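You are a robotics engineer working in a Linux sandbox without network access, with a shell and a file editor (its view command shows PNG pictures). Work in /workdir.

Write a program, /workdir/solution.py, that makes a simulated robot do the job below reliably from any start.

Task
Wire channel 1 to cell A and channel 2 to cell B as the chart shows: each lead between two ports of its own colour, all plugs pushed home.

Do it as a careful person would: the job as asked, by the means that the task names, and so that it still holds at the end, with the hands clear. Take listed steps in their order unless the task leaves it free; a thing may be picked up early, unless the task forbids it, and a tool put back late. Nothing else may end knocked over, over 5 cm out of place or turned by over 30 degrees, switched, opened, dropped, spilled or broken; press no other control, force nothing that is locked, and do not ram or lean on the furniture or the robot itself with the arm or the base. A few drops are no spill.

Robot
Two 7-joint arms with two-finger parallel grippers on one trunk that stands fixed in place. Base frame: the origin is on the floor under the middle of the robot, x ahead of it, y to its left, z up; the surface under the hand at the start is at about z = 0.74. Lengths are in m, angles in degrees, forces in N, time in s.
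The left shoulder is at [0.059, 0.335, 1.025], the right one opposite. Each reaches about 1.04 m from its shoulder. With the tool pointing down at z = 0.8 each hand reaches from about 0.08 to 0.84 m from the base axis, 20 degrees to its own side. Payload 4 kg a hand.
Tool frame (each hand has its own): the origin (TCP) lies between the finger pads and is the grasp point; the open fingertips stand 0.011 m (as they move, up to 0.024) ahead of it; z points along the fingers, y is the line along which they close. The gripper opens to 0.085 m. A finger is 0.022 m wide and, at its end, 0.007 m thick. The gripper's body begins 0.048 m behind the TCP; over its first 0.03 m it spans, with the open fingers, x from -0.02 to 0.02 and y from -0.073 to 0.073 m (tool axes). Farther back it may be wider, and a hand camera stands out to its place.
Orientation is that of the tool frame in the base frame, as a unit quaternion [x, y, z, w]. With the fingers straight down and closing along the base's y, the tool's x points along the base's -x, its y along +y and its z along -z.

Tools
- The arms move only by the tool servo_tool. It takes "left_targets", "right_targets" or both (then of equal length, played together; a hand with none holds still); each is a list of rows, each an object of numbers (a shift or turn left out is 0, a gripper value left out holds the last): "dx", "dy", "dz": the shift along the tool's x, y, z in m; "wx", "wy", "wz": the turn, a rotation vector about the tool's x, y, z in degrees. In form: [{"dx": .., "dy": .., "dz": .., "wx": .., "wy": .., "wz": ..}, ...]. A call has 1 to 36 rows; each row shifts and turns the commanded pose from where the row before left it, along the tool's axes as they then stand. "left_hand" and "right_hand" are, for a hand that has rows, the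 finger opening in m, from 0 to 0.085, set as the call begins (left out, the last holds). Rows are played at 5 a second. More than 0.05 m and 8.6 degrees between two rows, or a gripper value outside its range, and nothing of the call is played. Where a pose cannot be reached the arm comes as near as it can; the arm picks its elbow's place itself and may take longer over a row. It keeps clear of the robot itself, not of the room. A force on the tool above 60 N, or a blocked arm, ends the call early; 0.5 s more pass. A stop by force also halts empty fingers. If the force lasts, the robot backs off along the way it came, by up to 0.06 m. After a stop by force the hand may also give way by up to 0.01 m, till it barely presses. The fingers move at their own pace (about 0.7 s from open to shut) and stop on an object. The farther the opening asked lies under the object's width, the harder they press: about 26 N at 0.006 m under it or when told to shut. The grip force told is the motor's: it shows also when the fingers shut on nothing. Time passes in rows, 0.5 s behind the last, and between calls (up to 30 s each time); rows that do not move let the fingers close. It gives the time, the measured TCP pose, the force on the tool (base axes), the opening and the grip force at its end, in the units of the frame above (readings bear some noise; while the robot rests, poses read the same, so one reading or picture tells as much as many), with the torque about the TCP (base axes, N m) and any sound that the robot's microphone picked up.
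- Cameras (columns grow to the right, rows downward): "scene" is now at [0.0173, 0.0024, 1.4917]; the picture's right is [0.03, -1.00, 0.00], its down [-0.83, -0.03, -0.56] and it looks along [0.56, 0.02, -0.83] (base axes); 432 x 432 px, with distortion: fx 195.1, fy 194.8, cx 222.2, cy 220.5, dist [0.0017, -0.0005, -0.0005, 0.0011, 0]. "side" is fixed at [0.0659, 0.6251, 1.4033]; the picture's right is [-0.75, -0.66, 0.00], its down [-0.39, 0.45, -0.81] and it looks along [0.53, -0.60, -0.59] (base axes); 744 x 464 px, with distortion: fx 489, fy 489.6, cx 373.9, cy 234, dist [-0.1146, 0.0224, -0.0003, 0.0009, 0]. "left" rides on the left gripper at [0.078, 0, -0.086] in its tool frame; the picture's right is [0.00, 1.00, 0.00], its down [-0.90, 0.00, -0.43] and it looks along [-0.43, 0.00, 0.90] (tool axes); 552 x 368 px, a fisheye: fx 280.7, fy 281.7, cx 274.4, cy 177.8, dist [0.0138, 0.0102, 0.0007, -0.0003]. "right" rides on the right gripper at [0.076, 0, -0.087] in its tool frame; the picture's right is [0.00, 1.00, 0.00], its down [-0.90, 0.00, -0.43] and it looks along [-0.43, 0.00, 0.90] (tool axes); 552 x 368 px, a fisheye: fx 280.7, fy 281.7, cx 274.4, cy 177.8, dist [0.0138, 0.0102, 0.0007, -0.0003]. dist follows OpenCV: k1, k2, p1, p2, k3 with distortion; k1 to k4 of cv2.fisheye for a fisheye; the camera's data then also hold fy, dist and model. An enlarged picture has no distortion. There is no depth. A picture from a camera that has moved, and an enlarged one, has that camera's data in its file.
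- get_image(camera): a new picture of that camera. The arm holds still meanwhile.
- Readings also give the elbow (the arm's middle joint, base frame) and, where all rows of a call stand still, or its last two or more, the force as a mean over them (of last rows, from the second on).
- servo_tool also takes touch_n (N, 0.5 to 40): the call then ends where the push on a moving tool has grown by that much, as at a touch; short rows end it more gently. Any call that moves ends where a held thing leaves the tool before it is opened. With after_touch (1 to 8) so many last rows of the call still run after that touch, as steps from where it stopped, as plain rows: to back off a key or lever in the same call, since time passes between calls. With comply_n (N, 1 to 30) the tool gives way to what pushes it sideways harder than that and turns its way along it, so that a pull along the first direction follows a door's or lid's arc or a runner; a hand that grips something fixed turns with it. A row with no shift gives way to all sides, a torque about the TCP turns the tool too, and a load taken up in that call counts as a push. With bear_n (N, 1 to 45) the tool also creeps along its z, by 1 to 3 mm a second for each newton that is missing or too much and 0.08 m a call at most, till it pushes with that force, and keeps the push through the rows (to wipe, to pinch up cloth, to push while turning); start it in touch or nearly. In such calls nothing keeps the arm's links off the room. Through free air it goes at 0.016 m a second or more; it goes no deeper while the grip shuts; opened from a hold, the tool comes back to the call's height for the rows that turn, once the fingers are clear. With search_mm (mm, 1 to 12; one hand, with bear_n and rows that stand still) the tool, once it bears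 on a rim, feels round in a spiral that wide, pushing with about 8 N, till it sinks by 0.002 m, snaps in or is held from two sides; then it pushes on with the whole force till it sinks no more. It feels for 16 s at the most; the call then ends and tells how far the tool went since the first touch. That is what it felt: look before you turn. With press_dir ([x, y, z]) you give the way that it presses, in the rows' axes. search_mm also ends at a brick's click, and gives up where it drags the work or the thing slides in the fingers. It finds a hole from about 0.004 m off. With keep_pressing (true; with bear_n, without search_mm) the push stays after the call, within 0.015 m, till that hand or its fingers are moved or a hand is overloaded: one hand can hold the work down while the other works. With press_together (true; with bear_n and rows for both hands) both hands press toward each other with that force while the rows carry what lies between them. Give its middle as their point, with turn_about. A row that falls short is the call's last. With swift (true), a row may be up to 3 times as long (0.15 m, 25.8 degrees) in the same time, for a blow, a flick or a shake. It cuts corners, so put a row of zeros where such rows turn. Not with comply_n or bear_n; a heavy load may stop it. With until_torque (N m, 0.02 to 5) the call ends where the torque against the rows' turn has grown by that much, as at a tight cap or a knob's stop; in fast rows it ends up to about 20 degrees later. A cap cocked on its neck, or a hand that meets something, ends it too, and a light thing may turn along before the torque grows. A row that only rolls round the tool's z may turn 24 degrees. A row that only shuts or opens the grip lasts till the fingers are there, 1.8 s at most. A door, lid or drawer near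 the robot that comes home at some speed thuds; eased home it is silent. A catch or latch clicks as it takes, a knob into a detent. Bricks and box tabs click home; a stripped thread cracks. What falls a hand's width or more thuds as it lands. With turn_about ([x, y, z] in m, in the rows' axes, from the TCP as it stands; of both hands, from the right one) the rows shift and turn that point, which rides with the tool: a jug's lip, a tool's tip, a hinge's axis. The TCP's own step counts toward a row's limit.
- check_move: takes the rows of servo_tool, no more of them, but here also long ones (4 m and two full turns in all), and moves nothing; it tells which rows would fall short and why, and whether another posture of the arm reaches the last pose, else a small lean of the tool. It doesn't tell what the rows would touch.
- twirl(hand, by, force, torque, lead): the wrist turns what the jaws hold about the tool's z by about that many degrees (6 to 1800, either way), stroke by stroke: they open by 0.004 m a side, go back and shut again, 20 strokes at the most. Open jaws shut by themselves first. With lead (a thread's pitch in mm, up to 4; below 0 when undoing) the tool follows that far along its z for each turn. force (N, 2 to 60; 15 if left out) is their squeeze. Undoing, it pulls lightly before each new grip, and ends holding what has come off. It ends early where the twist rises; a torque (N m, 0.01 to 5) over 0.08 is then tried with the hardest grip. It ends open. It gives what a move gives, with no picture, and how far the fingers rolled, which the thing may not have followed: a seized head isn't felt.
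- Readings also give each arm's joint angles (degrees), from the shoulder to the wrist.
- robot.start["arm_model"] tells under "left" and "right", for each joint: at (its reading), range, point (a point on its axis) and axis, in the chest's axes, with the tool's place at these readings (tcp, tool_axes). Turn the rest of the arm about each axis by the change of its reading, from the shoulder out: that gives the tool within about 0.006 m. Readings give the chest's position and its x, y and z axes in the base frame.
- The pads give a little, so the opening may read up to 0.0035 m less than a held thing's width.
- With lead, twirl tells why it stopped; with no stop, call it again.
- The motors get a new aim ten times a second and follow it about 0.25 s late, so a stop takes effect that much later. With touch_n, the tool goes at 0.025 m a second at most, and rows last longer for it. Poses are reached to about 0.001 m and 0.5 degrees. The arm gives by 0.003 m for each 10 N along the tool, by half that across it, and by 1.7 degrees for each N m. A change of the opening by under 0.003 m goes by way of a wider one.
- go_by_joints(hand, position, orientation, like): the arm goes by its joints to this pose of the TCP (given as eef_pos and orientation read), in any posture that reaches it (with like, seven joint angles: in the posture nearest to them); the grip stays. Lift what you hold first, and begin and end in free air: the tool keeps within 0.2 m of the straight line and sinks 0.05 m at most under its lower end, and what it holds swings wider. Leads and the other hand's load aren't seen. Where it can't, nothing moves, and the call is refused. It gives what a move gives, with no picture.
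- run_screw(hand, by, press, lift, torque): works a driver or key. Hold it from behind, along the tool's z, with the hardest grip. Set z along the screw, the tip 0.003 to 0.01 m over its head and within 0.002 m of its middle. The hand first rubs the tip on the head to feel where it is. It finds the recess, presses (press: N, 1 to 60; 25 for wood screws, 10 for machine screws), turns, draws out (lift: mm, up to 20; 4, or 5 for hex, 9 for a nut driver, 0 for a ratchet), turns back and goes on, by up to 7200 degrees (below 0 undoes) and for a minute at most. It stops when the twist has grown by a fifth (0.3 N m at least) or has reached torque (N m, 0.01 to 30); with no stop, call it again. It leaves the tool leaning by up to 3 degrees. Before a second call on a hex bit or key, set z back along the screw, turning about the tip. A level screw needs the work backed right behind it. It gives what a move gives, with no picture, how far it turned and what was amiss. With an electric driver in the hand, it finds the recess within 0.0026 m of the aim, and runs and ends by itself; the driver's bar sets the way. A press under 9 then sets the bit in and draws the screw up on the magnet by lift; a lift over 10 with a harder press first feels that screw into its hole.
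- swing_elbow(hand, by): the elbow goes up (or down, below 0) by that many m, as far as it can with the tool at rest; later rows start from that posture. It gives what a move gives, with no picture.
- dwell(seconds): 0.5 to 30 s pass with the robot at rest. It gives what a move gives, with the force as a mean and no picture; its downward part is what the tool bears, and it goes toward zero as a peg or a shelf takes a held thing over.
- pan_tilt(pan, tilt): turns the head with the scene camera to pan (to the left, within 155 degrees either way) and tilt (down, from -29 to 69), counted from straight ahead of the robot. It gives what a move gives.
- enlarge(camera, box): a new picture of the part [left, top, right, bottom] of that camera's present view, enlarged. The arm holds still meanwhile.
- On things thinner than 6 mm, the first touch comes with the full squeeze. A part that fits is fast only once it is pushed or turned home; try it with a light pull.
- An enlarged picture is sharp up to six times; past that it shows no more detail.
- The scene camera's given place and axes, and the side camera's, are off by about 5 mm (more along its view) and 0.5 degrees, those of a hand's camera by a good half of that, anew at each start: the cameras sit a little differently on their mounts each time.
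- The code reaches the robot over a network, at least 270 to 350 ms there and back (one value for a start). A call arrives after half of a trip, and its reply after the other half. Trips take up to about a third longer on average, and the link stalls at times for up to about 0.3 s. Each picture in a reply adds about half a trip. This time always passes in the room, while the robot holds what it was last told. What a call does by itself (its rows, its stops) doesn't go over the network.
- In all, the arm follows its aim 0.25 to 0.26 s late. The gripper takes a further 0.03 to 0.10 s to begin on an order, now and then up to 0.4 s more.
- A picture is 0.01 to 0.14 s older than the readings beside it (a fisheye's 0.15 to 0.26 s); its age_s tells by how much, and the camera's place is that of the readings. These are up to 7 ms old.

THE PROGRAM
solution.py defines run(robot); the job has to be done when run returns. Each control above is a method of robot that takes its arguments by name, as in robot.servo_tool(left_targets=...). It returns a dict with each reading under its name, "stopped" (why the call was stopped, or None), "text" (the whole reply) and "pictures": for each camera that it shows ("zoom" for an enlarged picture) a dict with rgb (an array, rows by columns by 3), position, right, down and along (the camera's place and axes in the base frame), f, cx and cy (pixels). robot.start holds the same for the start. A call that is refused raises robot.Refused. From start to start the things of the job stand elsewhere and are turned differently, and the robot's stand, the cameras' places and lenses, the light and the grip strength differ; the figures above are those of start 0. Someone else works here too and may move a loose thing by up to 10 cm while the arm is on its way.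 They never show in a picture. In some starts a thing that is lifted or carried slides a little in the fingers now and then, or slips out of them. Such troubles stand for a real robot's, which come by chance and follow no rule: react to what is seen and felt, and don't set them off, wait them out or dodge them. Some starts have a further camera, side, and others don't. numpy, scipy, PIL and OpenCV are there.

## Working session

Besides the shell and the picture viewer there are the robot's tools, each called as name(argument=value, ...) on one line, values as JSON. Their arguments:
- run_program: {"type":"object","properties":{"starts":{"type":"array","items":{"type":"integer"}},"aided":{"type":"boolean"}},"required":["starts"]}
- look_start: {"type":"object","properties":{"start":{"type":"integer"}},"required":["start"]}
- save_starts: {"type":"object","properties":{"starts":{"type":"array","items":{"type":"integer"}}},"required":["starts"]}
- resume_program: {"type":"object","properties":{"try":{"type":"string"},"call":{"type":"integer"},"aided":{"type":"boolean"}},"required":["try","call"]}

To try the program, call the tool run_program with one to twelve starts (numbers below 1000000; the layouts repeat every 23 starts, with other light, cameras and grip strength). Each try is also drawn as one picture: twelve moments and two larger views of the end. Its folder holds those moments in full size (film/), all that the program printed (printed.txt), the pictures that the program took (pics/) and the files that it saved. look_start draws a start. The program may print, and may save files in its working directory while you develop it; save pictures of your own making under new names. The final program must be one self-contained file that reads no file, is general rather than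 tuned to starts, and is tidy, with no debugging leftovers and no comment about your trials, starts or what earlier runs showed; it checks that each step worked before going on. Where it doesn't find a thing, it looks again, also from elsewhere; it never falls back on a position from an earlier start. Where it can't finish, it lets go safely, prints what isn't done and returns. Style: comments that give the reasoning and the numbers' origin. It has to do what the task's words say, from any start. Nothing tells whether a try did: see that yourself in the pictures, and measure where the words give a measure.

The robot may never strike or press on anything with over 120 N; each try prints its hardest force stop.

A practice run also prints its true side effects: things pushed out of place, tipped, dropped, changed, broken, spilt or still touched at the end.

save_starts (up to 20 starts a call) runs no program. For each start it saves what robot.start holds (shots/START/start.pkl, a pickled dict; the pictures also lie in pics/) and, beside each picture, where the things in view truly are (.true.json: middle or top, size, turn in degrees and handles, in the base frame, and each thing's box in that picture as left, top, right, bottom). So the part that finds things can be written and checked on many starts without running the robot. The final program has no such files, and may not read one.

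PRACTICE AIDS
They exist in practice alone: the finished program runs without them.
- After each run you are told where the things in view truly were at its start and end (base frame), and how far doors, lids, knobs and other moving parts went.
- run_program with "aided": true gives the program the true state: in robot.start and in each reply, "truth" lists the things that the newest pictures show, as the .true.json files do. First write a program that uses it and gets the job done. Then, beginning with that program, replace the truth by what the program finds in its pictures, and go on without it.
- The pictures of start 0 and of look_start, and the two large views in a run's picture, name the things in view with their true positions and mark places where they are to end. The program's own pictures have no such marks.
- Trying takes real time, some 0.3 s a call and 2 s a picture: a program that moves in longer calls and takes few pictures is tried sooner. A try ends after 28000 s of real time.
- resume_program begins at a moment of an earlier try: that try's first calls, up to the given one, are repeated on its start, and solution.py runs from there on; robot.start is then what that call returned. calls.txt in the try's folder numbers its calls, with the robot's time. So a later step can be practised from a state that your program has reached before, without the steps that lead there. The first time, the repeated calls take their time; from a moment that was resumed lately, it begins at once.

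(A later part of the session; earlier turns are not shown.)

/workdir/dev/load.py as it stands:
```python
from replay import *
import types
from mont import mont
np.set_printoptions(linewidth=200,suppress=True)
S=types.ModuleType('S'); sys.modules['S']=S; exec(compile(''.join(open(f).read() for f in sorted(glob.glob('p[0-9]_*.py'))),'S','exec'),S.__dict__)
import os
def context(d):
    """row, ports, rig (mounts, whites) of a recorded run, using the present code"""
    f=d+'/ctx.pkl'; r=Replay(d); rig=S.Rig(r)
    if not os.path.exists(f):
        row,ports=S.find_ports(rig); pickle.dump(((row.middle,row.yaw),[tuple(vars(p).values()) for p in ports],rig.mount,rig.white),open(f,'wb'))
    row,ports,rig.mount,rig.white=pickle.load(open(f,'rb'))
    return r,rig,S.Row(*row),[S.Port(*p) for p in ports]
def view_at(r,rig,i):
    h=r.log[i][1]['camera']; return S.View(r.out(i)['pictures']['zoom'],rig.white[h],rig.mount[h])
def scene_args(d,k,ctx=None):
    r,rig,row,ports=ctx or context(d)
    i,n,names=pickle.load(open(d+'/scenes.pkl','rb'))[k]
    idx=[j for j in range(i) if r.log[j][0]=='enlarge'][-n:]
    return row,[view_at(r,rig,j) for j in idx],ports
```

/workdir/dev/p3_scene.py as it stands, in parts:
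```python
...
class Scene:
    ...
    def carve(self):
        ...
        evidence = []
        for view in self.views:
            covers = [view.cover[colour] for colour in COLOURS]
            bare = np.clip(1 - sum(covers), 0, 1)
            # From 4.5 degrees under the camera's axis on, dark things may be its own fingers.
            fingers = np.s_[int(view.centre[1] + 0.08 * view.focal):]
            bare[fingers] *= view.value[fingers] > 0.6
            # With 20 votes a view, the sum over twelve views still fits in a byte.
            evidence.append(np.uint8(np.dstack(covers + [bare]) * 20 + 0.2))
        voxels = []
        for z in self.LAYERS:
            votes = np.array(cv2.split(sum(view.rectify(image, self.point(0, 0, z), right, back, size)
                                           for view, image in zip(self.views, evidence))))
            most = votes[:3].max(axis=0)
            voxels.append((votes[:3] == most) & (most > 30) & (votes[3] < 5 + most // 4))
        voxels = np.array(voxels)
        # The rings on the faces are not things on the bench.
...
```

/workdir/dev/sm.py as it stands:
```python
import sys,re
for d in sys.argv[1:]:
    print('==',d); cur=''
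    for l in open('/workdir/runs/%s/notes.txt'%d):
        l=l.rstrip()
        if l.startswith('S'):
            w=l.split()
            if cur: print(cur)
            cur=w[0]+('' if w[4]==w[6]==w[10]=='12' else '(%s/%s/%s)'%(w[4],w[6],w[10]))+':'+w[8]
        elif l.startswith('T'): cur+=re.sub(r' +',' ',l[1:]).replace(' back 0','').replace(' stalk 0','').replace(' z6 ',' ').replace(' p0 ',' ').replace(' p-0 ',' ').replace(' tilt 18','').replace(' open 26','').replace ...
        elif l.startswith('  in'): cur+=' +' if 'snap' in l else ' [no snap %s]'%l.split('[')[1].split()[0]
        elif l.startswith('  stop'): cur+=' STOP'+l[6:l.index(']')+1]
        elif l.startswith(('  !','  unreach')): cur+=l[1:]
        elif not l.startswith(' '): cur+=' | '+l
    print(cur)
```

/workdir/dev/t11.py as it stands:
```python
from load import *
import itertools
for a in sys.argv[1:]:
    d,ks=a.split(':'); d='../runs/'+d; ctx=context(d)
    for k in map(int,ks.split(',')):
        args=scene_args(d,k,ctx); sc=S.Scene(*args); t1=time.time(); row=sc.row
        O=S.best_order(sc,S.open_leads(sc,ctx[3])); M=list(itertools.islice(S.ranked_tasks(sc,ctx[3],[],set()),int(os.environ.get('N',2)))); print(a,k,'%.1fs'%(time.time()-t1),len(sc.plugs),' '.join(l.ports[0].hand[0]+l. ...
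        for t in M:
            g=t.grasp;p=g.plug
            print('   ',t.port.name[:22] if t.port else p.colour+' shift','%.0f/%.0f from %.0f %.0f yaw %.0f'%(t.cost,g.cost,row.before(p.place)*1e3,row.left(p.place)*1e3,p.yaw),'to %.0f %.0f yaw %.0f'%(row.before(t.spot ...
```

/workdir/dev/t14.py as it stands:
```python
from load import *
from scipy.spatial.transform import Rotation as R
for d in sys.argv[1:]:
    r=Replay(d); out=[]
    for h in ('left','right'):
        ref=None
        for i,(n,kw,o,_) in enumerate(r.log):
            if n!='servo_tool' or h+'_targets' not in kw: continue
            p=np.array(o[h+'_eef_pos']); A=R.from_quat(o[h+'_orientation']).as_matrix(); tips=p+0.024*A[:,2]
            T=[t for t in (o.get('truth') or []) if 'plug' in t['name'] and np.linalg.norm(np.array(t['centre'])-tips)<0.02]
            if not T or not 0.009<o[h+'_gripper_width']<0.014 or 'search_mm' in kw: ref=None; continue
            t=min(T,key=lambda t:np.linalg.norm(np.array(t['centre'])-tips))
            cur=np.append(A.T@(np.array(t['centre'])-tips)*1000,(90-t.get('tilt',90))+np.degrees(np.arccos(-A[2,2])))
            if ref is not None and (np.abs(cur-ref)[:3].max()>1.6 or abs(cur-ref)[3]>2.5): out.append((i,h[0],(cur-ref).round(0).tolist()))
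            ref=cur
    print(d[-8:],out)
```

```bash
cd /workdir/dev; export OMP_NUM_THREADS=1 OPENBLAS_NUM_THREADS=1
sed -i 's/np.uint8(np.dstack(covers + \[bare\]) \* 20 + 0.2)/np.uint8(np.dstack(covers + [bare]) * 20)/' p3_scene.py; ./build.sh rec.py
python3 sm.py 011_start12 | cut -c1-170 | head -30
(N=1 timeout 550 python3 t11.py 011_start12:0,1,2,3,4,5,6,7,8 > a.txt 2>&1 &  N=1 timeout 550 python3 t11.py 011_start7:0,1,2,3 011_start0:0,1,2,5 > b.txt 2>&1; wait); cat a.txt b.txt; python3 t14.py ../runs/011_start*
```

```text
1604 ../solution.py
== 011_start12
S0:0 yellow shift left 29 99 yaw -27 to 75 39 yaw -0 c-15/0
S1:0 green shift left 106 227 yaw -10 to 75 187 yaw -0 c-10/0
S2:0 red cell A left 114 152 yaw -12 c1/0 +
S3:1 red shift left 141 71 yaw -68 to 165 51 yaw -0 c-4/0
S4:1 red ch1 left 153 58 z7 yaw -61 p-1 c0/0 tilt 19 entry [-0. -0.] back 11 +
S5:2 green ch1 left 76 188 yaw -4 c1/0 +
S6:3 green cell A left 64 284 yaw 50 c0/0 +
S7:4 red ch2 right 84 -23 yaw 20 c1/0 +
S8:5 red cell B right 38 -62 yaw 13 c1/1 tilt 28 +
S9:6 yellow ch1 left 75 39 z16 yaw -17 p-2 c6/1 tilt 20 [no snap 10.2] +
S10:7 unreachable 33 4 unreachable 33 4 unreachable 33 7 yellow shift right 53 54 yaw 33 to 75 54 yaw -0 c13/4 tilt 28 open 17
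S11:7 yellow cell A left 58 67 yaw 37 c3/3 tilt 28 entry [-8. 0.] back 30 +
S12:8 yellow ch2 right 34 -132 yaw 3 c1/1 open 20 +
S13:9 yellow cell B right 32 -159 yaw 1 c0/0 +
S14:10 green cell B right 103 -280 yaw -25 c5/0 +
S15:11 green ch2 right 66 -236 z4 yaw -27 p8 c10/10 tilt 20 open 17 entry [-15. -38.] back 30 ! the fingers did not close on the plug alone
S16:11 green shift right 44 -258 z51 yaw -46 to 75 -278 yaw -0 c13/3 tilt 8 open 18 entry [-45. 0.] stalk 20 ! the fingers did not close on the cable
S17:11 green shift right 42 -252 z37 yaw -39 to 75 -272 yaw -0 c15/5 tilt 0 open 18 entry [-55. 0.] stalk 30 STOP [ 2.6 -0.2 -0.5]
S18:11 green shift right 35 -257 z12 yaw -31 to 75 -277 yaw -0 c23/13 tilt 0 open 18 entry [-55. -37.] stalk 30 ! the fingers did not close on the cable
S19:11 green shift right 33 -259 z33 yaw -35 to 75 -279 yaw -0 c21/11 tilt 8 open 18 entry [-55. -0.] stalk 30 STOP [ 4.1  1.3 -0.5]
S20:11
011_start12:0,1,2,3,4,5,6,7,8 0 4.6s 12 lR rR lY lG rY rG
    yellow shift -7/0 from 29 99 yaw -27 to 75 119 yaw 25 0.026 [-3.  0.] stalk 0
011_start12:0,1,2,3,4,5,6,7,8 1 2.4s 12 lR rR lG lY rY rG
    green shift -10/0 from 106 227 yaw -10 to 75 187 yaw -0 0.026 [-3.  0.] stalk 0
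011_start12:0,1,2,3,4,5,6,7,8 2 1.5s 12 lR rR lG lY rY rG
    red port of cell A 1/0 from 114 152 yaw -12  0.026 [-3.  0.] stalk 0
011_start12:0,1,2,3,4,5,6,7,8 3 3.5s 12 lY lR rR lG rY rG
    red shift 18/0 from 141 71 yaw -68 to 165 51 yaw -0 0.026 [-3. -0.] stalk 0
011_start12:0,1,2,3,4,5,6,7,8 4 0.8s 12 lR rR lG lY rY rG
    red port of channel 1 0/0 from 153 58 yaw -61  0.026 [-3. -0.] stalk 0
011_start12:0,1,2,3,4,5,6,7,8 5 1.4s 12 lG lY rY rG rR
    green port of channel  1/0 from 76 188 yaw -4  0.026 [-3.  0.] stalk 0
011_start12:0,1,2,3,4,5,6,7,8 6 0.8s 12 lG lY rY rG rR
    green port of cell A 0/0 from 64 284 yaw 50  0.026 [-3. -0.] stalk 0
011_start12:0,1,2,3,4,5,6,7,8 7 1.3s 12 rR lY rY rG
    red port of channel 2 1/0 from 84 -23 yaw 20  0.026 [-3.  0.] stalk 0
011_start12:0,1,2,3,4,5,6,7,8 8 0.7s 12 rR lY rY rG
    red port of cell B 1/1 from 38 -62 yaw 13  0.026 [-3. -0.] stalk 0
011_start7:0,1,2,3 0 1.6s 12 lR lG rG lY rY rR
    red port of cell A 3/2 from 92 165 yaw -13  0.026 [-3.  0.] stalk 0
011_start7:0,1,2,3 1 1.5s 12 lR lG rG lY rY rR
    red port of cell A 6/6 from 75 185 yaw 22  0.026 [ -0. -20.] stalk 0
011_start7:0,1,2,3 2 2.6s 12 rG lY lG rY rR
    red shift -12/0 from 40 -65 yaw 10 to 75 -65 yaw 0 0.026 [-3. -0.] stalk 0
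011_start7:0,1,2,3 3 1.4s 12 rG lY lG rY rR
    green port of channel  1/0 from 104 -197 yaw 17  0.026 [-3.  0.] stalk 0
011_start0:0,1,2,5 0 3.0s 12 lR lG rG rR lY rY
    yellow shift -11/0 from 50 88 yaw -27 to 75 88 yaw -0 0.026 [-3.  0.] stalk 0
011_start0:0,1,2,5 1 1.7s 12 lR lG rG rR lY rY
    red port of channel 1 4/3 from 145 99 yaw -23  0.026 [-3.  0.] stalk 0
011_start0:0,1,2,5 2 1.6s 12 lR lG rG rR lY rY
    red port of channel 1 7/7 from 140 93 yaw -53  0.026 [-3. -0.] stalk 0
011_start0:0,1,2,5 5 1.2s 12 rG rR lY rY
    green port of channel  1/0 from 126 -218 yaw -9  0.026 [-3.  0.] stalk 0
1_start0 []
1_start1 []
_start12 []
_start17 []
_start18 [(413, 'r', [0.0, 1.0, 0.0, -3.0])]
1_start2 [(275, 'r', [1.0, -1.0, 2.0, -14.0])]
_start20 []
1_start4 []
1_start7 [(295, 'l', [-1.0, -0.0, -0.0, -4.0])]
1_start8 []
```

run_program(starts=[26,28,29,32,33,34,35,36,37,38,39,42], aided=true)

```text
start 26: the program ran to its end; ended at 1064 s after 564 calls; force stops 0; side effects: none; picture: runs/012_start26/film.png
truly, at the start (base frame, m): red patch lead middle [0.396, -0.02, 0.743]; red banana plug middle [0.506, 0.006, 0.746], turned -85.0 degrees; red banana plug middle [0.507, -0.037, 0.746], turned -88.0 degrees; green patch lead middle [0.411, 0.286, 0.743]; green banana plug middle [0.52, 0.316, 0.746], turned -86.0 degrees; green banana plug middle [0.523, 0.274, 0.746], turned -86.0 degrees; yellow patch lead middle [0.386, -0.123, 0.743]; yellow banana plug middle [0.493, -0.086, 0.746], turned -82.0 degrees; yellow banana plug middle [0.499, -0.128, 0.746], turned -82.0 degrees; red patch lead middle [0.456, 0.166, 0.743]; red banana plug middle [0.558, 0.213, 0.746], turned -76.0 degrees; red banana plug middle [0.569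, 0.172, 0.746], turned -76.0 degrees; green patch lead middle [0.478, -0.261, 0.743]; green banana plug middle [0.583, -0.22, 0.746], turned -80.0 degrees; green banana plug middle [0.591, -0.262, 0.746], turned -80.0 degrees; yellow patch lead middle [0.422, 0.009, 0.744]
truly, at the end (base frame, m): red patch lead middle [0.548, -0.081, 0.778]; red banana plug middle [0.608, 0.013, 0.785], turned -91.0 degrees; red banana plug middle [0.609, -0.229, 0.785], turned -90.0 degrees; green patch lead middle [0.504, 0.19, 0.767]; green banana plug middle [0.608, 0.235, 0.785], turned -90.0 degrees; green banana plug middle [0.608, 0.12, 0.785], turned -90.0 degrees; yellow patch lead middle [0.504, -0.133, 0.764]; yellow banana plug middle [0.608, -0.072, 0.785], turned -90.0 degrees; yellow banana plug middle [0.609, -0.187, 0.785], turned -90.0 degrees; red patch lead middle [0.503, 0.21, 0.766]; red banana plug middle [0.608, 0.277, 0.785], turned -90.0 degrees; red banana plug middle [0.608, 0.162, 0.785], turned -90.0 degrees; green patch lead middle [0.503, -0.083, 0.764]; green banana plug middle [0.609, -0.03, 0.785], turned -90.0 degrees; green banana plug middle [0.609, -0.145, 0.785], turned -90.0 degrees; yellow patch lead middle [0.56, 0.162, 0.786]
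All twelve plugs are home. 24 tasks 0 setbacks

start 28: the program ran to its end; ended at 654 s after 324 calls; force stops 0; side effects: none; picture: runs/012_start28/film.png
truly, at the start (base frame, m): red patch lead middle [0.417, -0.079, 0.743]; red banana plug middle [0.525, -0.047, 0.746], turned -84.0 degrees; red banana plug middle [0.529, -0.089, 0.746], turned -84.0 degrees; green patch lead middle [0.414, 0.244, 0.743]; green banana plug middle [0.52, 0.282, 0.746], turned -81.0 degrees; green banana plug middle [0.526, 0.24, 0.746], turned -81.0 degrees; yellow patch lead middle [0.468, -0.136, 0.743]; yellow banana plug middle [0.579, -0.12, 0.746], turned -93.0 degrees; yellow banana plug middle [0.578, -0.162, 0.746], turned -93.0 degrees; red patch lead middle [0.431, 0.107, 0.743]; red banana plug middle [0.535, 0.149, 0.746], turned -79.0 degrees; red banana plug middle [0.543, 0.108, 0.746], turned -79.0 degrees; green patch lead middle [0.355, -0.222, 0.742]; green banana plug middle [0.463, -0.19, 0.746], turned -84.0 degrees; green banana plug middle [0.467, -0.232, 0.746], turned -84.0 degrees; yellow patch lead middle [0.455, 0.035, 0.743]
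truly, at the end (base frame, m): red patch lead middle [0.521, -0.16, 0.771]; red banana plug middle [0.608, -0.038, 0.785], turned -90.0 degrees; red banana plug middle [0.608, -0.279, 0.785], turned -90.0 degrees; green patch lead middle [0.504, 0.134, 0.763]; green banana plug middle [0.608, 0.185, 0.785], turned -90.0 degrees; green banana plug middle [0.608, 0.07, 0.785], turned -90.0 degrees; yellow patch lead middle [0.506, -0.165, 0.765]; yellow banana plug middle [0.608, -0.122, 0.785], turned -90.0 degrees; yellow banana plug middle [0.608, -0.237, 0.785], turned -90.0 degrees; red patch lead middle [0.515, 0.156, 0.779]; red banana plug middle [0.608, 0.227, 0.785], turned -90.0 degrees; red banana plug middle [0.608, 0.112, 0.785], turned -90.0 degrees; green patch lead middle [0.502, -0.146, 0.769]; green banana plug middle [0.608, -0.08, 0.785], turned -90.0 degrees; green banana plug middle [0.608, -0.195, 0.785], turned -90.0 degrees; yellow patch lead middle [0.522, 0.146, 0.767]
All twelve plugs are home. 13 tasks 0 setbacks

start 29: the program ran to its end; ended at 2344 s after 1150 calls; force stops 0; side effects: none; picture: runs/012_start29/film.png
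truly, at the start (base frame, m): red patch lead middle [0.535, 0.02, 0.743]; red banana plug middle [0.647, 0.024, 0.746], turned -99.0 degrees; red banana plug middle [0.641, -0.018, 0.746], turned -99.0 degrees; green patch lead middle [0.519, 0.237, 0.743]; green banana plug middle [0.621, 0.284, 0.746], turned -76.0 degrees; green banana plug middle [0.631, 0.243, 0.746], turned -76.0 degrees; yellow patch lead middle [0.503, -0.088, 0.743]; yellow banana plug middle [0.613, -0.065, 0.746], turned -89.0 degrees; yellow banana plug middle [0.614, -0.107, 0.746], turned -89.0 degrees; red patch lead middle [0.444, 0.106, 0.742]; red banana plug middle [0.555, 0.129, 0.746], turned -88.0 degrees; red banana plug middle [0.555, 0.087, 0.746], turned -89.0 degrees; green patch lead middle [0.502, -0.226, 0.743]; green banana plug middle [0.607, -0.184, 0.746], turned -79.0 degrees; green banana plug middle [0.615, -0.225, 0.746], turned -79.0 degrees; yellow patch lead middle [0.565, 0.131, 0.743]
truly, at the end (base frame, m): red patch lead middle [0.621, -0.107, 0.769]; red banana plug middle [0.708, 0.012, 0.785], turned -90.0 degrees; red banana plug middle [0.709, -0.229, 0.785], turned -90.0 degrees; green patch lead middle [0.616, 0.194, 0.767]; green banana plug middle [0.708, 0.235, 0.785], turned -90.0 degrees; green banana plug middle [0.708, 0.12, 0.785], turned -90.0 degrees; yellow patch lead middle [0.607, -0.117, 0.76]; yellow banana plug middle [0.708, -0.071, 0.785], turned -91.0 degrees; yellow banana plug middle [0.709, -0.187, 0.785], turned -90.0 degrees; red patch lead middle [0.646, 0.203, 0.773]; red banana plug middle [0.708, 0.277, 0.785], turned -90.0 degrees; red banana plug middle [0.708, 0.163, 0.785], turned -91.0 degrees; green patch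 lead middle [0.608, -0.094, 0.764]; green banana plug middle [0.708, -0.03, 0.785], turned -90.0 degrees; green banana plug middle [0.709, -0.145, 0.785], turned -90.0 degrees; yellow patch lead middle [0.627, 0.19, 0.768]
All twelve plugs are home. 50 tasks 13 setbacks

start 32: the program ran to its end; ended at 996 s after 517 calls; force stops 0; side effects: none; picture: runs/012_start32/film.png
truly, at the start (base frame, m): red patch lead middle [0.516, -0.006, 0.743]; red banana plug middle [0.621, 0.036, 0.746], turned -79.0 degrees; red banana plug middle [0.629, -0.005, 0.746], turned -79.0 degrees; green patch lead middle [0.509, 0.283, 0.743]; green banana plug middle [0.617, 0.317, 0.746], turned -83.0 degrees; green banana plug middle [0.622, 0.275, 0.746], turned -83.0 degrees; yellow patch lead middle [0.526, -0.141, 0.743]; yellow banana plug middle [0.615, -0.074, 0.746], turned -63.0 degrees; yellow banana plug middle [0.636, -0.112, 0.746], turned -65.0 degrees; red patch lead middle [0.427, 0.185, 0.743]; red banana plug middle [0.539, 0.203, 0.746], turned -92.0 degrees; red banana plug middle [0.537, 0.161, 0.746], turned -92.0 degrees; green patch lead middle [0.486, -0.165, 0.745]; green banana plug middle [0.599, -0.157, 0.746], turned -96.0 degrees; green banana plug middle [0.591, -0.215, 0.746], turned -106.0 degrees; yellow patch lead middle [0.515, 0.099, 0.743]
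truly, at the end (base frame, m): red patch lead middle [0.627, -0.114, 0.783]; red banana plug middle [0.658, 0.012, 0.785], turned -90.0 degrees; red banana plug middle [0.658, -0.228, 0.785], turned -91.0 degrees; green patch lead middle [0.556, 0.191, 0.763]; green banana plug middle [0.658, 0.235, 0.785], turned -90.0 degrees; green banana plug middle [0.658, 0.12, 0.785], turned -90.0 degrees; yellow patch lead middle [0.553, -0.124, 0.766]; yellow banana plug middle [0.658, -0.072, 0.785], turned -90.0 degrees; yellow banana plug middle [0.658, -0.187, 0.785], turned -90.0 degrees; red patch lead middle [0.56, 0.209, 0.763]; red banana plug middle [0.658, 0.277, 0.785], turned -90.0 degrees; red banana plug middle [0.658, 0.162, 0.785], turned -90.0 degrees; green patch lead middle [0.555, -0.105, 0.767]; green banana plug middle [0.658, -0.03, 0.785], turned -90.0 degrees; green banana plug middle [0.656, -0.145, 0.785], turned -90.0 degrees; yellow patch lead middle [0.572, 0.198, 0.769]
All twelve plugs are home. 21 tasks 1 setbacks

start 33: the program ran to its end; ended at 760 s after 385 calls; force stops 0; side effects: none; picture: runs/012_start33/film.png
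truly, at the start (base frame, m): red patch lead middle [0.484, 0.029, 0.743]; red banana plug middle [0.582, 0.084, 0.746], turned -71.0 degrees; red banana plug middle [0.596, 0.045, 0.746], turned -71.0 degrees; green patch lead middle [0.515, 0.379, 0.743]; green banana plug middle [0.625, 0.401, 0.746], turned -90.0 degrees; green banana plug middle [0.626, 0.359, 0.746], turned -90.0 degrees; yellow patch lead middle [0.482, -0.062, 0.743]; yellow banana plug middle [0.59, -0.033, 0.746], turned -86.0 degrees; yellow banana plug middle [0.593, -0.074, 0.746], turned -86.0 degrees; red patch lead middle [0.458, 0.239, 0.744]; red banana plug middle [0.565, 0.273, 0.746], turned -82.0 degrees; red banana plug middle [0.57, 0.231, 0.746], turned -84.0 degrees; green patch lead middle [0.431, -0.148, 0.743]; green banana plug middle [0.539, -0.115, 0.746], turned -84.0 degrees; green banana plug middle [0.543, -0.157, 0.746], turned -84.0 degrees; yellow patch lead middle [0.519, 0.202, 0.743]
truly, at the end (base frame, m): red patch lead middle [0.57, -0.059, 0.773]; red banana plug middle [0.658, 0.062, 0.785], turned -90.0 degrees; red banana plug middle [0.658, -0.179, 0.785], turned -90.0 degrees; green patch lead middle [0.552, 0.228, 0.77]; green banana plug middle [0.658, 0.285, 0.785], turned -90.0 degrees; green banana plug middle [0.658, 0.17, 0.785], turned -90.0 degrees; yellow patch lead middle [0.554, -0.07, 0.764]; yellow banana plug middle [0.658, -0.022, 0.785], turned -90.0 degrees; yellow banana plug middle [0.658, -0.137, 0.785], turned -90.0 degrees; red patch lead middle [0.553, 0.269, 0.763]; red banana plug middle [0.658, 0.327, 0.785], turned -90.0 degrees; red banana plug middle [0.658, 0.212, 0.785], turned -90.0 degrees; green patch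 lead middle [0.556, -0.054, 0.765]; green banana plug middle [0.658, 0.02, 0.785], turned -90.0 degrees; green banana plug middle [0.658, -0.095, 0.785], turned -90.0 degrees; yellow patch lead middle [0.587, 0.249, 0.778]
All twelve plugs are home. 15 tasks 2 setbacks

start 34: the program ran to its end; ended at 1366 s after 726 calls; force stops 0; side effects: none; picture: runs/012_start34/film.png
truly, at the start (base frame, m): red patch lead middle [0.463, -0.033, 0.747]; red banana plug middle [0.574, -0.017, 0.746], turned -97.0 degrees; red banana plug middle [0.569, -0.059, 0.746], turned -97.0 degrees; green patch lead middle [0.407, 0.258, 0.743]; green banana plug middle [0.519, 0.276, 0.746], turned -92.0 degrees; green banana plug middle [0.517, 0.234, 0.746], turned -92.0 degrees; yellow patch lead middle [0.378, -0.062, 0.743]; yellow banana plug middle [0.49, -0.057, 0.746], turned -98.0 degrees; yellow banana plug middle [0.484, -0.098, 0.746], turned -98.0 degrees; red patch lead middle [0.42, 0.086, 0.745]; red banana plug middle [0.508, 0.148, 0.746], turned -68.0 degrees; red banana plug middle [0.524, 0.131, 0.746], turned -58.0 degrees; green patch lead middle [0.36, -0.191, 0.742]; green banana plug middle [0.472, -0.198, 0.746], turned -105.0 degrees; green banana plug middle [0.462, -0.239, 0.746], turned -105.0 degrees; yellow patch lead middle [0.429, 0.056, 0.743]
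truly, at the end (base frame, m): red patch lead middle [0.52, -0.162, 0.773]; red banana plug middle [0.608, -0.038, 0.785], turned -90.0 degrees; red banana plug middle [0.608, -0.279, 0.785], turned -90.0 degrees; green patch lead middle [0.51, 0.134, 0.761]; green banana plug middle [0.608, 0.185, 0.785], turned -90.0 degrees; green banana plug middle [0.608, 0.07, 0.785], turned -90.0 degrees; yellow patch lead middle [0.504, -0.168, 0.766]; yellow banana plug middle [0.608, -0.122, 0.785], turned -90.0 degrees; yellow banana plug middle [0.608, -0.237, 0.785], turned -90.0 degrees; red patch lead middle [0.505, 0.159, 0.764]; red banana plug middle [0.608, 0.227, 0.785], turned -90.0 degrees; red banana plug middle [0.608, 0.112, 0.785], turned -90.0 degrees; green patch lead middle [0.504, -0.15, 0.763]; green banana plug middle [0.609, -0.08, 0.785], turned -90.0 degrees; green banana plug middle [0.608, -0.195, 0.785], turned -90.0 degrees; yellow patch lead middle [0.52, 0.151, 0.773]
All twelve plugs are home. 33 tasks 2 setbacks

start 35: the program ran to its end; ended at 770 s after 401 calls; force stops 0; side effects: none; picture: runs/012_start35/film.png
truly, at the start (base frame, m): red patch lead middle [0.49, -0.082, 0.744]; red banana plug middle [0.589, -0.027, 0.746], turned -70.0 degrees; red banana plug middle [0.6, -0.065, 0.746], turned -72.0 degrees; green patch lead middle [0.462, 0.261, 0.743]; green banana plug middle [0.575, 0.263, 0.746], turned -100.0 degrees; green banana plug middle [0.568, 0.222, 0.746], turned -100.0 degrees; yellow patch lead middle [0.52, -0.136, 0.744]; yellow banana plug middle [0.629, -0.126, 0.746], turned -95.0 degrees; yellow banana plug middle [0.632, -0.161, 0.746], turned -96.0 degrees; red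 patch lead middle [0.447, 0.148, 0.743]; red banana plug middle [0.56, 0.146, 0.746], turned -101.0 degrees; red banana plug middle [0.551, 0.105, 0.746], turned -101.0 degrees; green patch lead middle [0.479, -0.221, 0.743]; green banana plug middle [0.588, -0.248, 0.746], turned -115.0 degrees; green banana plug middle [0.571, -0.286, 0.746], turned -115.0 degrees; yellow patch lead middle [0.531, 0.087, 0.742]
truly, at the end (base frame, m): red patch lead middle [0.571, -0.158, 0.768]; red banana plug middle [0.658, -0.038, 0.785], turned -90.0 degrees; red banana plug middle [0.658, -0.279, 0.785], turned -90.0 degrees; green patch lead middle [0.554, 0.139, 0.764]; green banana plug middle [0.658, 0.185, 0.785], turned -90.0 degrees; green banana plug middle [0.658, 0.071, 0.785], turned -91.0 degrees; yellow patch lead middle [0.554, -0.176, 0.763]; yellow banana plug middle [0.658, -0.122, 0.785], turned -90.0 degrees; yellow banana plug middle [0.658, -0.237, 0.785], turned -90.0 degrees; red patch lead middle [0.556, 0.155, 0.763]; red banana plug middle [0.658, 0.227, 0.785], turned -90.0 degrees; red banana plug middle [0.658, 0.112, 0.785], turned -89.0 degrees; green patch lead middle [0.552, -0.137, 0.766]; green banana plug middle [0.658, -0.08, 0.785], turned -90.0 degrees; green banana plug middle [0.658, -0.195, 0.785], turned -90.0 degrees; yellow patch lead middle [0.575, 0.143, 0.771]
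All twelve plugs are home. 15 tasks 0 setbacks

start 36: the program ran to its end; ended at 1069 s after 546 calls; force stops 0; side effects: none; picture: runs/012_start36/film.png
truly, at the start (base frame, m): red patch lead middle [0.487, 0.06, 0.745]; red banana plug middle [0.592, 0.108, 0.746], turned -80.0 degrees; red banana plug middle [0.601, 0.036, 0.746], turned -89.0 degrees; green patch lead middle [0.521, 0.394, 0.743]; green banana plug middle [0.633, 0.38, 0.746], turned -108.0 degrees; green banana plug middle [0.62, 0.34, 0.746], turned -108.0 degrees; yellow patch lead middle [0.523, 0.039, 0.743]; yellow banana plug middle [0.624, -0.009, 0.746], turned -128.0 degrees; yellow banana plug middle [0.6, -0.043, 0.746], turned -123.0 degrees; red patch lead middle [0.397, 0.175, 0.742]; red banana plug middle [0.51, 0.185, 0.746], turned -96.0 degrees; red banana plug middle [0.505, 0.143, 0.746], turned -96.0 degrees; green patch lead middle [0.441, -0.146, 0.743]; green banana plug middle [0.55, -0.117, 0.746], turned -86.0 degrees; green banana plug middle [0.553, -0.159, 0.746], turned -86.0 degrees; yellow patch lead middle [0.521, 0.25, 0.743]
truly, at the end (base frame, m): red patch lead middle [0.573, -0.058, 0.765]; red banana plug middle [0.658, 0.062, 0.785], turned -90.0 degrees; red banana plug middle [0.658, -0.179, 0.785], turned -90.0 degrees; green patch lead middle [0.553, 0.227, 0.763]; green banana plug middle [0.658, 0.285, 0.785], turned -90.0 degrees; green banana plug middle [0.658, 0.17, 0.785], turned -90.0 degrees; yellow patch lead middle [0.554, -0.07, 0.766]; yellow banana plug middle [0.658, -0.022, 0.785], turned -90.0 degrees; yellow banana plug middle [0.658, -0.137, 0.785], turned -90.0 degrees; red patch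 lead middle [0.563, 0.238, 0.767]; red banana plug middle [0.658, 0.327, 0.785], turned -90.0 degrees; red banana plug middle [0.658, 0.212, 0.785], turned -90.0 degrees; green patch lead middle [0.555, -0.051, 0.764]; green banana plug middle [0.658, 0.02, 0.785], turned -90.0 degrees; green banana plug middle [0.658, -0.095, 0.785], turned -90.0 degrees; yellow patch lead middle [0.576, 0.24, 0.771]
All twelve plugs are home. 23 tasks 0 setbacks

start 37: the program ran to its end; ended at 871 s after 446 calls; force stops 0; side effects: none; picture: runs/012_start37/film.png
truly, at the start (base frame, m): red patch lead middle [0.445, -0.193, 0.743]; red banana plug middle [0.538, -0.129, 0.746], turned -66.0 degrees; red banana plug middle [0.555, -0.167, 0.746], turned -66.0 degrees; green patch lead middle [0.434, 0.192, 0.743]; green banana plug middle [0.546, 0.176, 0.746], turned -109.0 degrees; green banana plug middle [0.532, 0.136, 0.746], turned -109.0 degrees; yellow patch lead middle [0.395, -0.269, 0.743]; yellow banana plug middle [0.494, -0.216, 0.746], turned -73.0 degrees; yellow banana plug middle [0.507, -0.256, 0.746], turned -73.0 degrees; red patch lead middle [0.458, 0.115, 0.743]; red banana plug middle [0.564, 0.077, 0.746], turned -121.0 degrees; red banana plug middle [0.543, 0.041, 0.746], turned -121.0 degrees; green patch lead middle [0.465, -0.323, 0.743]; green banana plug middle [0.578, -0.313, 0.746], turned -96.0 degrees; green banana plug middle [0.573, -0.355, 0.746], turned -96.0 degrees; yellow patch lead middle [0.473, -0.103, 0.743]
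truly, at the end (base frame, m): red patch lead middle [0.523, -0.256, 0.77]; red banana plug middle [0.609, -0.138, 0.785], turned -90.0 degrees; red banana plug middle [0.609, -0.379, 0.785], turned -90.0 degrees; green patch lead middle [0.505, 0.031, 0.765]; green banana plug middle [0.608, 0.085, 0.785], turned -90.0 degrees; green banana plug middle [0.608, -0.03, 0.785], turned -90.0 degrees; yellow patch lead middle [0.509, -0.273, 0.765]; yellow banana plug middle [0.609, -0.222, 0.785], turned -91.0 degrees; yellow banana plug middle [0.609, -0.337, 0.785], turned -90.0 degrees; red patch lead middle [0.509, 0.055, 0.759]; red banana plug middle [0.608, 0.127, 0.785], turned -90.0 degrees; red banana plug middle [0.608, 0.012, 0.785], turned -90.0 degrees; green patch lead middle [0.503, -0.243, 0.765]; green banana plug middle [0.609, -0.18, 0.785], turned -90.0 degrees; green banana plug middle [0.609, -0.295, 0.785], turned -90.0 degrees; yellow patch lead middle [0.521, 0.047, 0.77]
All twelve plugs are home. 19 tasks 1 setbacks

start 38: the program ran to its end; ended at 1507 s after 799 calls; force stops 0; side effects: none; picture: runs/012_start38/film.png
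truly, at the start (base frame, m): red patch lead middle [0.498, -0.022, 0.743]; red banana plug middle [0.61, -0.012, 0.746], turned -96.0 degrees; red banana plug middle [0.606, -0.054, 0.746], turned -96.0 degrees; green patch lead middle [0.526, 0.293, 0.743]; green banana plug middle [0.633, 0.258, 0.746], turned -119.0 degrees; green banana plug middle [0.613, 0.221, 0.746], turned -119.0 degrees; yellow patch lead middle [0.591, -0.165, 0.745]; yellow banana plug middle [0.692, -0.118, 0.746], turned -75.0 degrees; yellow banana plug middle [0.703, -0.158, 0.746], turned -75.0 degrees; red patch lead middle [0.56, 0.152, 0.743]; red banana plug middle [0.673, 0.156, 0.746], turned -99.0 degrees; red banana plug middle [0.667, 0.114, 0.746], turned -99.0 degrees; green patch lead middle [0.464, -0.169, 0.742]; green banana plug middle [0.575, -0.149, 0.746], turned -91.0 degrees; green banana plug middle [0.574, -0.191, 0.746], turned -91.0 degrees; yellow patch lead middle [0.573, 0.017, 0.743]
truly, at the end (base frame, m): red patch lead middle [0.621, -0.159, 0.771]; red banana plug middle [0.708, -0.038, 0.785], turned -90.0 degrees; red banana plug middle [0.708, -0.279, 0.785], turned -90.0 degrees; green patch lead middle [0.618, 0.156, 0.77]; green banana plug middle [0.708, 0.185, 0.785], turned -90.0 degrees; green banana plug middle [0.708, 0.07, 0.785], turned -90.0 degrees; yellow patch lead middle [0.602, -0.18, 0.767]; yellow banana plug middle [0.708, -0.122, 0.785], turned -90.0 degrees; yellow banana plug middle [0.708, -0.237, 0.785], turned -90.0 degrees; red patch lead middle [0.607, 0.157, 0.765]; red banana plug middle [0.708, 0.227, 0.785], turned -90.0 degrees; red banana plug middle [0.708, 0.112, 0.785], turned -90.0 degrees; green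 patch lead middle [0.603, -0.137, 0.764]; green banana plug middle [0.708, -0.08, 0.785], turned -90.0 degrees; green banana plug middle [0.708, -0.195, 0.785], turned -90.0 degrees; yellow patch lead middle [0.642, 0.15, 0.779]
All twelve plugs are home. 36 tasks 4 setbacks

start 39: the program ran to its end; ended at 721 s after 355 calls; force stops 0; side effects: none; picture: runs/012_start39/film.png
truly, at the start (base frame, m): red patch lead middle [0.504, -0.13, 0.743]; red banana plug middle [0.6, -0.071, 0.746], turned -69.0 degrees; red banana plug middle [0.615, -0.11, 0.746], turned -69.0 degrees; green patch lead middle [0.544, 0.185, 0.743]; green banana plug middle [0.653, 0.215, 0.746], turned -85.0 degrees; green banana plug middle [0.656, 0.174, 0.746], turned -85.0 degrees; yellow patch lead middle [0.547, -0.21, 0.743]; yellow banana plug middle [0.657, -0.189, 0.746], turned -90.0 degrees; yellow banana plug middle [0.657, -0.231, 0.746], turned -90.0 degrees; red patch lead middle [0.573, 0.059, 0.744]; red banana plug middle [0.661, 0.125, 0.746], turned -68.0 degrees; red banana plug middle [0.683, 0.089, 0.746], turned -66.0 degrees; green patch lead middle [0.505, -0.362, 0.743]; green banana plug middle [0.592, -0.292, 0.746], turned -62.0 degrees; green banana plug middle [0.612, -0.329, 0.746], turned -62.0 degrees; yellow patch lead middle [0.577, 0.024, 0.743]
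truly, at the end (base frame, m): red patch lead middle [0.621, -0.209, 0.77]; red banana plug middle [0.708, -0.088, 0.785], turned -90.0 degrees; red banana plug middle [0.708, -0.329, 0.785], turned -90.0 degrees; green patch lead middle [0.606, 0.088, 0.767]; green banana plug middle [0.708, 0.135, 0.785], turned -89.0 degrees; green banana plug middle [0.708, 0.02, 0.785], turned -90.0 degrees; yellow patch lead middle [0.606, -0.216, 0.764]; yellow banana plug middle [0.708, -0.172, 0.785], turned -90.0 degrees; yellow banana plug middle [0.708, -0.287, 0.785], turned -90.0 degrees; red patch lead middle [0.604, 0.115, 0.761]; red banana plug middle [0.708, 0.177, 0.785], turned -90.0 degrees; red banana plug middle [0.708, 0.062, 0.785], turned -90.0 degrees; green patch lead middle [0.604, -0.199, 0.768]; green banana plug middle [0.708, -0.13, 0.785], turned -90.0 degrees; green banana plug middle [0.708, -0.245, 0.785], turned -90.0 degrees; yellow patch lead middle [0.622, 0.094, 0.769]
All twelve plugs are home. 13 tasks 0 setbacks

start 42: the program ran to its end; ended at 1289 s after 655 calls; force stops 0; side effects: none; picture: runs/012_start42/film.png
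truly, at the start (base frame, m): red patch lead middle [0.438, 0.082, 0.743]; red banana plug middle [0.559, 0.058, 0.746], turned -107.0 degrees; red banana plug middle [0.516, 0.017, 0.746], turned -109.0 degrees; green patch lead middle [0.458, 0.343, 0.743]; green banana plug middle [0.563, 0.384, 0.746], turned -80.0 degrees; green banana plug middle [0.57, 0.343, 0.746], turned -80.0 degrees; yellow patch lead middle [0.525, -0.031, 0.743]; yellow banana plug middle [0.636, -0.013, 0.746], turned -92.0 degrees; yellow banana plug middle [0.635, -0.055, 0.746], turned -92.0 degrees; red patch lead middle [0.452, 0.179, 0.744]; red banana plug middle [0.542, 0.251, 0.746], turned -60.0 degrees; red banana plug middle [0.556, 0.212, 0.746], turned -62.0 degrees; green patch lead middle [0.483, -0.217, 0.743]; green banana plug middle [0.575, -0.151, 0.746], turned -65.0 degrees; green banana plug middle [0.592, -0.189, 0.746], turned -65.0 degrees; yellow patch lead middle [0.441, 0.117, 0.744]
truly, at the end (base frame, m): red patch lead middle [0.588, -0.032, 0.771]; red banana plug middle [0.658, 0.062, 0.785], turned -90.0 degrees; red banana plug middle [0.658, -0.179, 0.785], turned -90.0 degrees; green patch lead middle [0.562, 0.202, 0.767]; green banana plug middle [0.659, 0.285, 0.785], turned -90.0 degrees; green banana plug middle [0.658, 0.17, 0.785], turned -90.0 degrees; yellow patch lead middle [0.558, -0.068, 0.763]; yellow banana plug middle [0.658, -0.022, 0.785], turned -90.0 degrees; yellow banana plug middle [0.658, -0.137, 0.785], turned -90.0 degrees; red patch lead middle [0.575, 0.222, 0.768]; red banana plug middle [0.658, 0.327, 0.785], turned -89.0 degrees; red banana plug middle [0.659, 0.212, 0.785], turned -90.0 degrees; green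 patch lead middle [0.553, -0.045, 0.766]; green banana plug middle [0.658, 0.02, 0.785], turned -90.0 degrees; green banana plug middle [0.658, -0.095, 0.785], turned -90.0 degrees; yellow patch lead middle [0.579, 0.239, 0.764]
All twelve plugs are home. 27 tasks 3 setbacks
```

```bash
cd /workdir/dev; python3 sm.py 012_start29 012_start32 | cut -c1-175
```

```text
== 012_start29
S0:0 green shift left 103 238 yaw 14 to 150 278 yaw -0 c-3/0
S1:0 red cell A left 169 83 yaw 1 c9/1 open 20 +
S2:1 red ch1 left 206 36 yaw 83 c0/0 [no snap 7.7] [no snap 1.9] ! the pin did not find its hole
S3:1 unreachable 147 15 red shift left 12 98 z20 yaw -32 to 75 168 yaw -0 c17/4 tilt 8 open 18 entry [-55. -0.] stalk 30 ! the fingers met something on the way down
S4:1 red shift left -1 113 yaw -16 to 75 43 yaw -0 c20/6 tilt 0 open 18 entry [-85. -0.] stalk 60 ! the fingers met something on the way down
S5:1 green shift left 97 198 yaw 6 to 90 178 yaw -0 c6/0
S6:1 red ch1 left 66 116 z9 yaw -18 p4 c5/5 tilt 24 entry [-13. -0.] [no snap 22.4] ! the plug fell out of its port
S7:1 unreachable 178 16 red shift left -29 158 z5 yaw 2 to 75 148 yaw -0 c18/4 tilt 8 open 18 entry [-55. 0.] stalk 30 ! the fingers met something on the way down
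S8:1 yellow shift left 46 110 yaw 1 to 75 110 yaw -0 c-1/0
S9:1 red ch1 left 38 143 z5 yaw -12 p-5 c0/0 tilt 23 [no snap 9.2] ! the plug fell out of its port
S10:1 red ch1 left 30 129 yaw -17 c3/3 open 17 entry [0. 0.] [no snap 13.6] ! the plug fell out of its port
S11:1 red shift left -12 244 z18 yaw 10 to 75 314 yaw -0 c19/6 tilt 0 open 18 entry [-80. -0.] stalk 55 STOP [ 3.8 -0.4 -3.6]
S12:1 red shift left -11 238 z20 yaw 5 to 75 248 yaw -0 c19/7 tilt 8 open 18 entry [-65. 0.] stalk 40 STOP [ 1.3  0.2 -4.7] ! the lead is caught
S13:1 red shift left -11 252 z23 yaw 14 to 90 282 yaw -0 c20/7 tilt 0 open 18 entry [-100. 0.] stalk 75 STOP [3.5 0.1 0.3]
S14:1 red shift left -12 243 z20 yaw 8 to 75 243 yaw -0 c24/10 tilt 8 open 18 entry [-85. 0.] stalk 60 STOP [ 3.3  0.3 -2.2]
S15:1 red shift left -11 242 z25 yaw 9 to 75 252 yaw -0 c23/9 tilt 0 open 18 entry [-105. -0.] stalk 80 STOP [1.5 0.5 0.2]
S16:1 yellow ch1 left 53 71 yaw 5 c26/0 +
S17:2 yellow cell A left 58 118 yaw 26 c4/4 entry [-13. -0.] +
S18:3 red shift left -12 233 z18 yaw -0 to 75 293 yaw -25 c28/14 tilt 8 open 18 entry [-70. -12.] stalk 45 ! the fingers met something on the way down
S19:3 red shift left -13 238 z19 yaw 4 to 75 308 yaw -0 c27/14 tilt 8 open 18 entry [-80. -12.] stalk 55 STOP [ 1.2 -0.8 -1.3]
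S20:3 red shift left -5 242 z7 yaw 23 to 75 312 yaw -0 c23/10 tilt 8 open 18 entry [-70. 0.] stalk 45 ! the fingers met something on the way down
S21:3 green shift left 101 204 z5 yaw 19 to 90 164 yaw -0 c42/6 tilt 8 open 18 entry [-90. 0.] stalk 65
S22:3 green ch1 left 100 205 yaw 30 p17 c33/7 tilt 1 entry [ -6. -19.] [no snap 3.8] [no snap 9.6] +
S23:4 green cell A left 138 284 z5 yaw 70 p4 c0/0 tilt 14 +
S24:5 green shift right 117 -231 yaw 11 to 75 -191 yaw -0 c15/0
S25:5 yellow ch2 right 111 -111 yaw 0 c26/0 +
S26:6 yellow shift right 58 -180 z8 yaw -20 to 75 -160 yaw -0 c38/3 tilt 0 open 18 entry [-45. -0.] stalk 20
S27:6 red shift left 21 199 z24 yaw 64 to 120 239 yaw -0 c22/7 tilt 8 open 18 entry [-105. -0.] stalk 80 STOP [ 3.6 -2.3 -0.7] STOP [ 4.8 -0.1 -1.7]
S28:6 yellow cell B right 61 -179 yaw -25 c35/10 tilt 28 open 17 entry [-13. -0.] +
S29:7 green ch2 right 74 -192 yaw -1 c26/0 +
S30:8 green cell B right 71 -293 yaw -58 c25/0 +
S31:9 red ch2 right 76 -21 yaw -9 c26/0 +
S32:10 red cell B right 36 -82 yaw -10 c36/11 open 17 entry [-13. -20.] back 15 ! the fingers met something on the way in STOP [-3.8 -3.9  0.7] STOP [ 0.  -0.5  0. ]
S33:10 red shift left 13 278 z19 yaw 39 to 75 288 yaw -0 c29/18 tilt 0 open 11 entry [-90. 37.] stalk 65 ! the fingers did not close on the cable
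S34:10 red shift left 62 206 z10 yaw 60 to 120 266 yaw -0 c16/3 tilt 8 open 18 entry [-45. -0.] stalk 20 STOP [ 2.9 -2.5  0.6] STOP [ 4.2 -1.9 -2.3]
S35:10 unreachable -118 11 unreachable -98 13 unreachable -98 13 red shift left 105 249 z11 yaw -118 p-16 to 120 269 yaw -28 c16/5 tilt 16 entry [-5. -9.]
S36:10 unreachable -71 1 unreachable -71 2 unreachable -71 3 red shift left 114 258 yaw -71 to 120 278 yaw -0 c11/1 tilt 0
S37:10 red ch1 left 104 271 yaw -35 p18 c2/2 tilt 10 entry [-12. -0.] back 8 [no snap 32.9] ! the plug fell out of its port
S38:10 red ch1 left 26 118 z19 yaw -19 p-19 c0/0 tilt 37 +
S39:11 red cell B right 36 -82 yaw -10 c11/11 tilt 28 open 17 entry [-13. -12.] +
S40:12 yellow cell A PUSH left 15 274 z46 yaw 0 c0/0 [no snap 18.1]
S41:12 red cell A PUSH left 18 232 z47 yaw 0 c0/0 entry [0. 0.] [no snap 18.] STOP [-1.2  0.  -0.2]
S42:12 green cell A PUSH left 15 190 z46 yaw 0 c0/0 [no snap 18.2]
S43:12 green ch1 PUSH left 15 75 z44 yaw 0 c0/0 [no snap 18.9]
S44:12 yellow ch1 PUSH left 15 33 z45 yaw 0 c0/0 [no snap 18.1]
S45:12 red ch2 PUSH right 15 -33 z44 yaw -0 c0/0 [no snap 18.3]
S46:12 green ch2 PUSH right 15 -75 z45 yaw -0 c0/0 [no snap 18.6]
S47:12 yellow ch2 PUSH right 16 -118 z46 yaw -0 c0/0 [no snap 17.5]
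S48:12 green cell B PUSH right 15 -191 z46 yaw -0 c0/0 [no snap 18.2]
S49:12 yellow cell B PUSH right 16 -232 z46 yaw -0 c0/0 [no snap 17.6]
S50:12 | gaps [0.1, 0.5, 0.2, 2.0, -0.5, 0.2, -0.4, -0.5, 0.3, -0.3, 0.7, -0.5] | All twelve plugs are home.
== 012_start32
S0:0 red ch1 left 136 116 yaw -2 c1/0 +
S1:1 red cell A left 70 200 yaw 35 c1/1 tilt 28 +
S2:2 red cell B right 44 -51 yaw 12 c3/0 +
S3:3 red ch2 right 68 -58 yaw 58 c0/0 +
S4:4 green ch1 left 54 230 z8 yaw 7 p-4 c5/3 tilt 22 entry [ -2. -26.] [no snap 10.] +
S5:5 green cell A left 41 276 yaw 40 c14/14 tilt 28 open 17 entry [-13. 12.] +
S6:6 yellow shift right 38 -159 yaw 25 to 75 -159 yaw 0 c-10/0
S7:6 green ch2 right 100 -196 yaw -5 p5 c6/4 tilt 13 open 17 entry [-4. 20.] +
S8:7 green cell B right 88 -251 yaw -51 c22/22 tilt 28 entry [0. 0.] back 30 [no snap 16.1] [no snap 16.4]
S9:8 yellow ch1 left 47 72 yaw 21 c4/3 entry [ -3. -28.] ! the fingers met something on the way in STOP [-3.   1.8 -0.1]
S10:8 yellow ch1 left 46 72 yaw 21 c2/1 tilt 28 back 32 +
S11:9 yellow cell A left 60 114 yaw 27 c4/4 entry [-3. 37.] +
S12:10 yellow cell B right 66 -153 yaw 27 c2/1 open 17 back 30 +
S13:11 yellow ch2 right 70 -124 yaw 33 c1/1 tilt 28 back 30 [no snap 11.6] +
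S14:12 red cell A PUSH left 16 232 z46 yaw 0 c0/0 [no snap 17.5]
S15:12 green cell A PUSH left 15 191 z46 yaw 0 c0/0 [no snap 17.9]
S16:12 red ch1 PUSH left 15 117 z46 yaw 0 c0/0 [no snap 17.8]
S17:12 green ch1 PUSH left 14 75 z44 yaw 0 c0/0 [no snap 18.6]
S18:12 red ch2 PUSH right 14 -33 z44 yaw -0 c0/0 [no snap 18.3]
S19:12 green ch2 PUSH right 14 -75 z45 yaw -0 c0/0 [no snap 18.4]
S20:12 green cell B PUSH right 17 -191 z46 yaw -0 c28/28 back 30 [no snap 16.9]
S21:12 | gaps [0.3, 0.4, 0.1, 0.1, -0.7, 0.4, -0.0, -0.3, 0.3, 1.6, 0.4, -0.7] | All twelve plugs are home.
```

```bash
cd /workdir/dev; export OMP_NUM_THREADS=1 OPENBLAS_NUM_THREADS=1; python3 t14.py ../runs/012_start*; cat t13.py
```

```text
_start26 [(418, 'r', [0.0, 0.0, -0.0, -11.0])]
_start28 []
_start29 [(172, 'l', [0.0, 0.0, 0.0, 8.0]), (239, 'l', [-0.0, -1.0, 1.0, -10.0]), (241, 'l', [-0.0, 1.0, -0.0, 18.0])]
_start32 []
_start33 []
_start34 []
_start35 []
_start36 [(139, 'r', [-1.0, 0.0, -1.0, -3.0])]
_start37 []
_start38 []
_start39 []
_start42 [(487, 'l', [1.0, 0.0, 0.0, -37.0])]
from load import *
from scipy.spatial.transform import Rotation as R
ims=[]
for a in sys.argv[1:]:
    d,ks=a.split(':'); d='../runs/'+d; r,rig,row,ports=context(d)
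    for k in map(int,ks.split(',')):
        h=[x for x in ('left','right') if x+'_targets' in r.log[k][1]][0]
        for i in range(k-5,k+3):
            n,kw,o,_=r.log[i]
            if n=='enlarge': ims.append(cv2.resize(r.out(i)['pictures']['zoom']['rgb'][...,::-1].copy(),(300,300))); continue
            p=np.array(o[h+'_eef_pos']); A=R.from_quat(o[h+'_orientation']).as_matrix(); tips=p+0.024*A[:,2]
            port=min(ports,key=lambda q:np.linalg.norm(q.place-tips))
            T=[t for t in (o.get('truth') or []) if 'plug' in t['name'] and np.linalg.norm(np.array(t['centre'])-tips)<0.015]
            print(a,i,n,[x for x in kw if 'targ' not in x],'tips',((tips-port.place)*1000).round(1),'tilt',round(np.degrees(np.arccos(-A[2,2])),1),o[h+'_wrist_force'],o[h+'_gripper_width'],[(((np.array(t['centre'])-port.place)*1000).round(1),t.get('tilt')) for t in T][:1])
mont(ims,6,'m.png',1)
```

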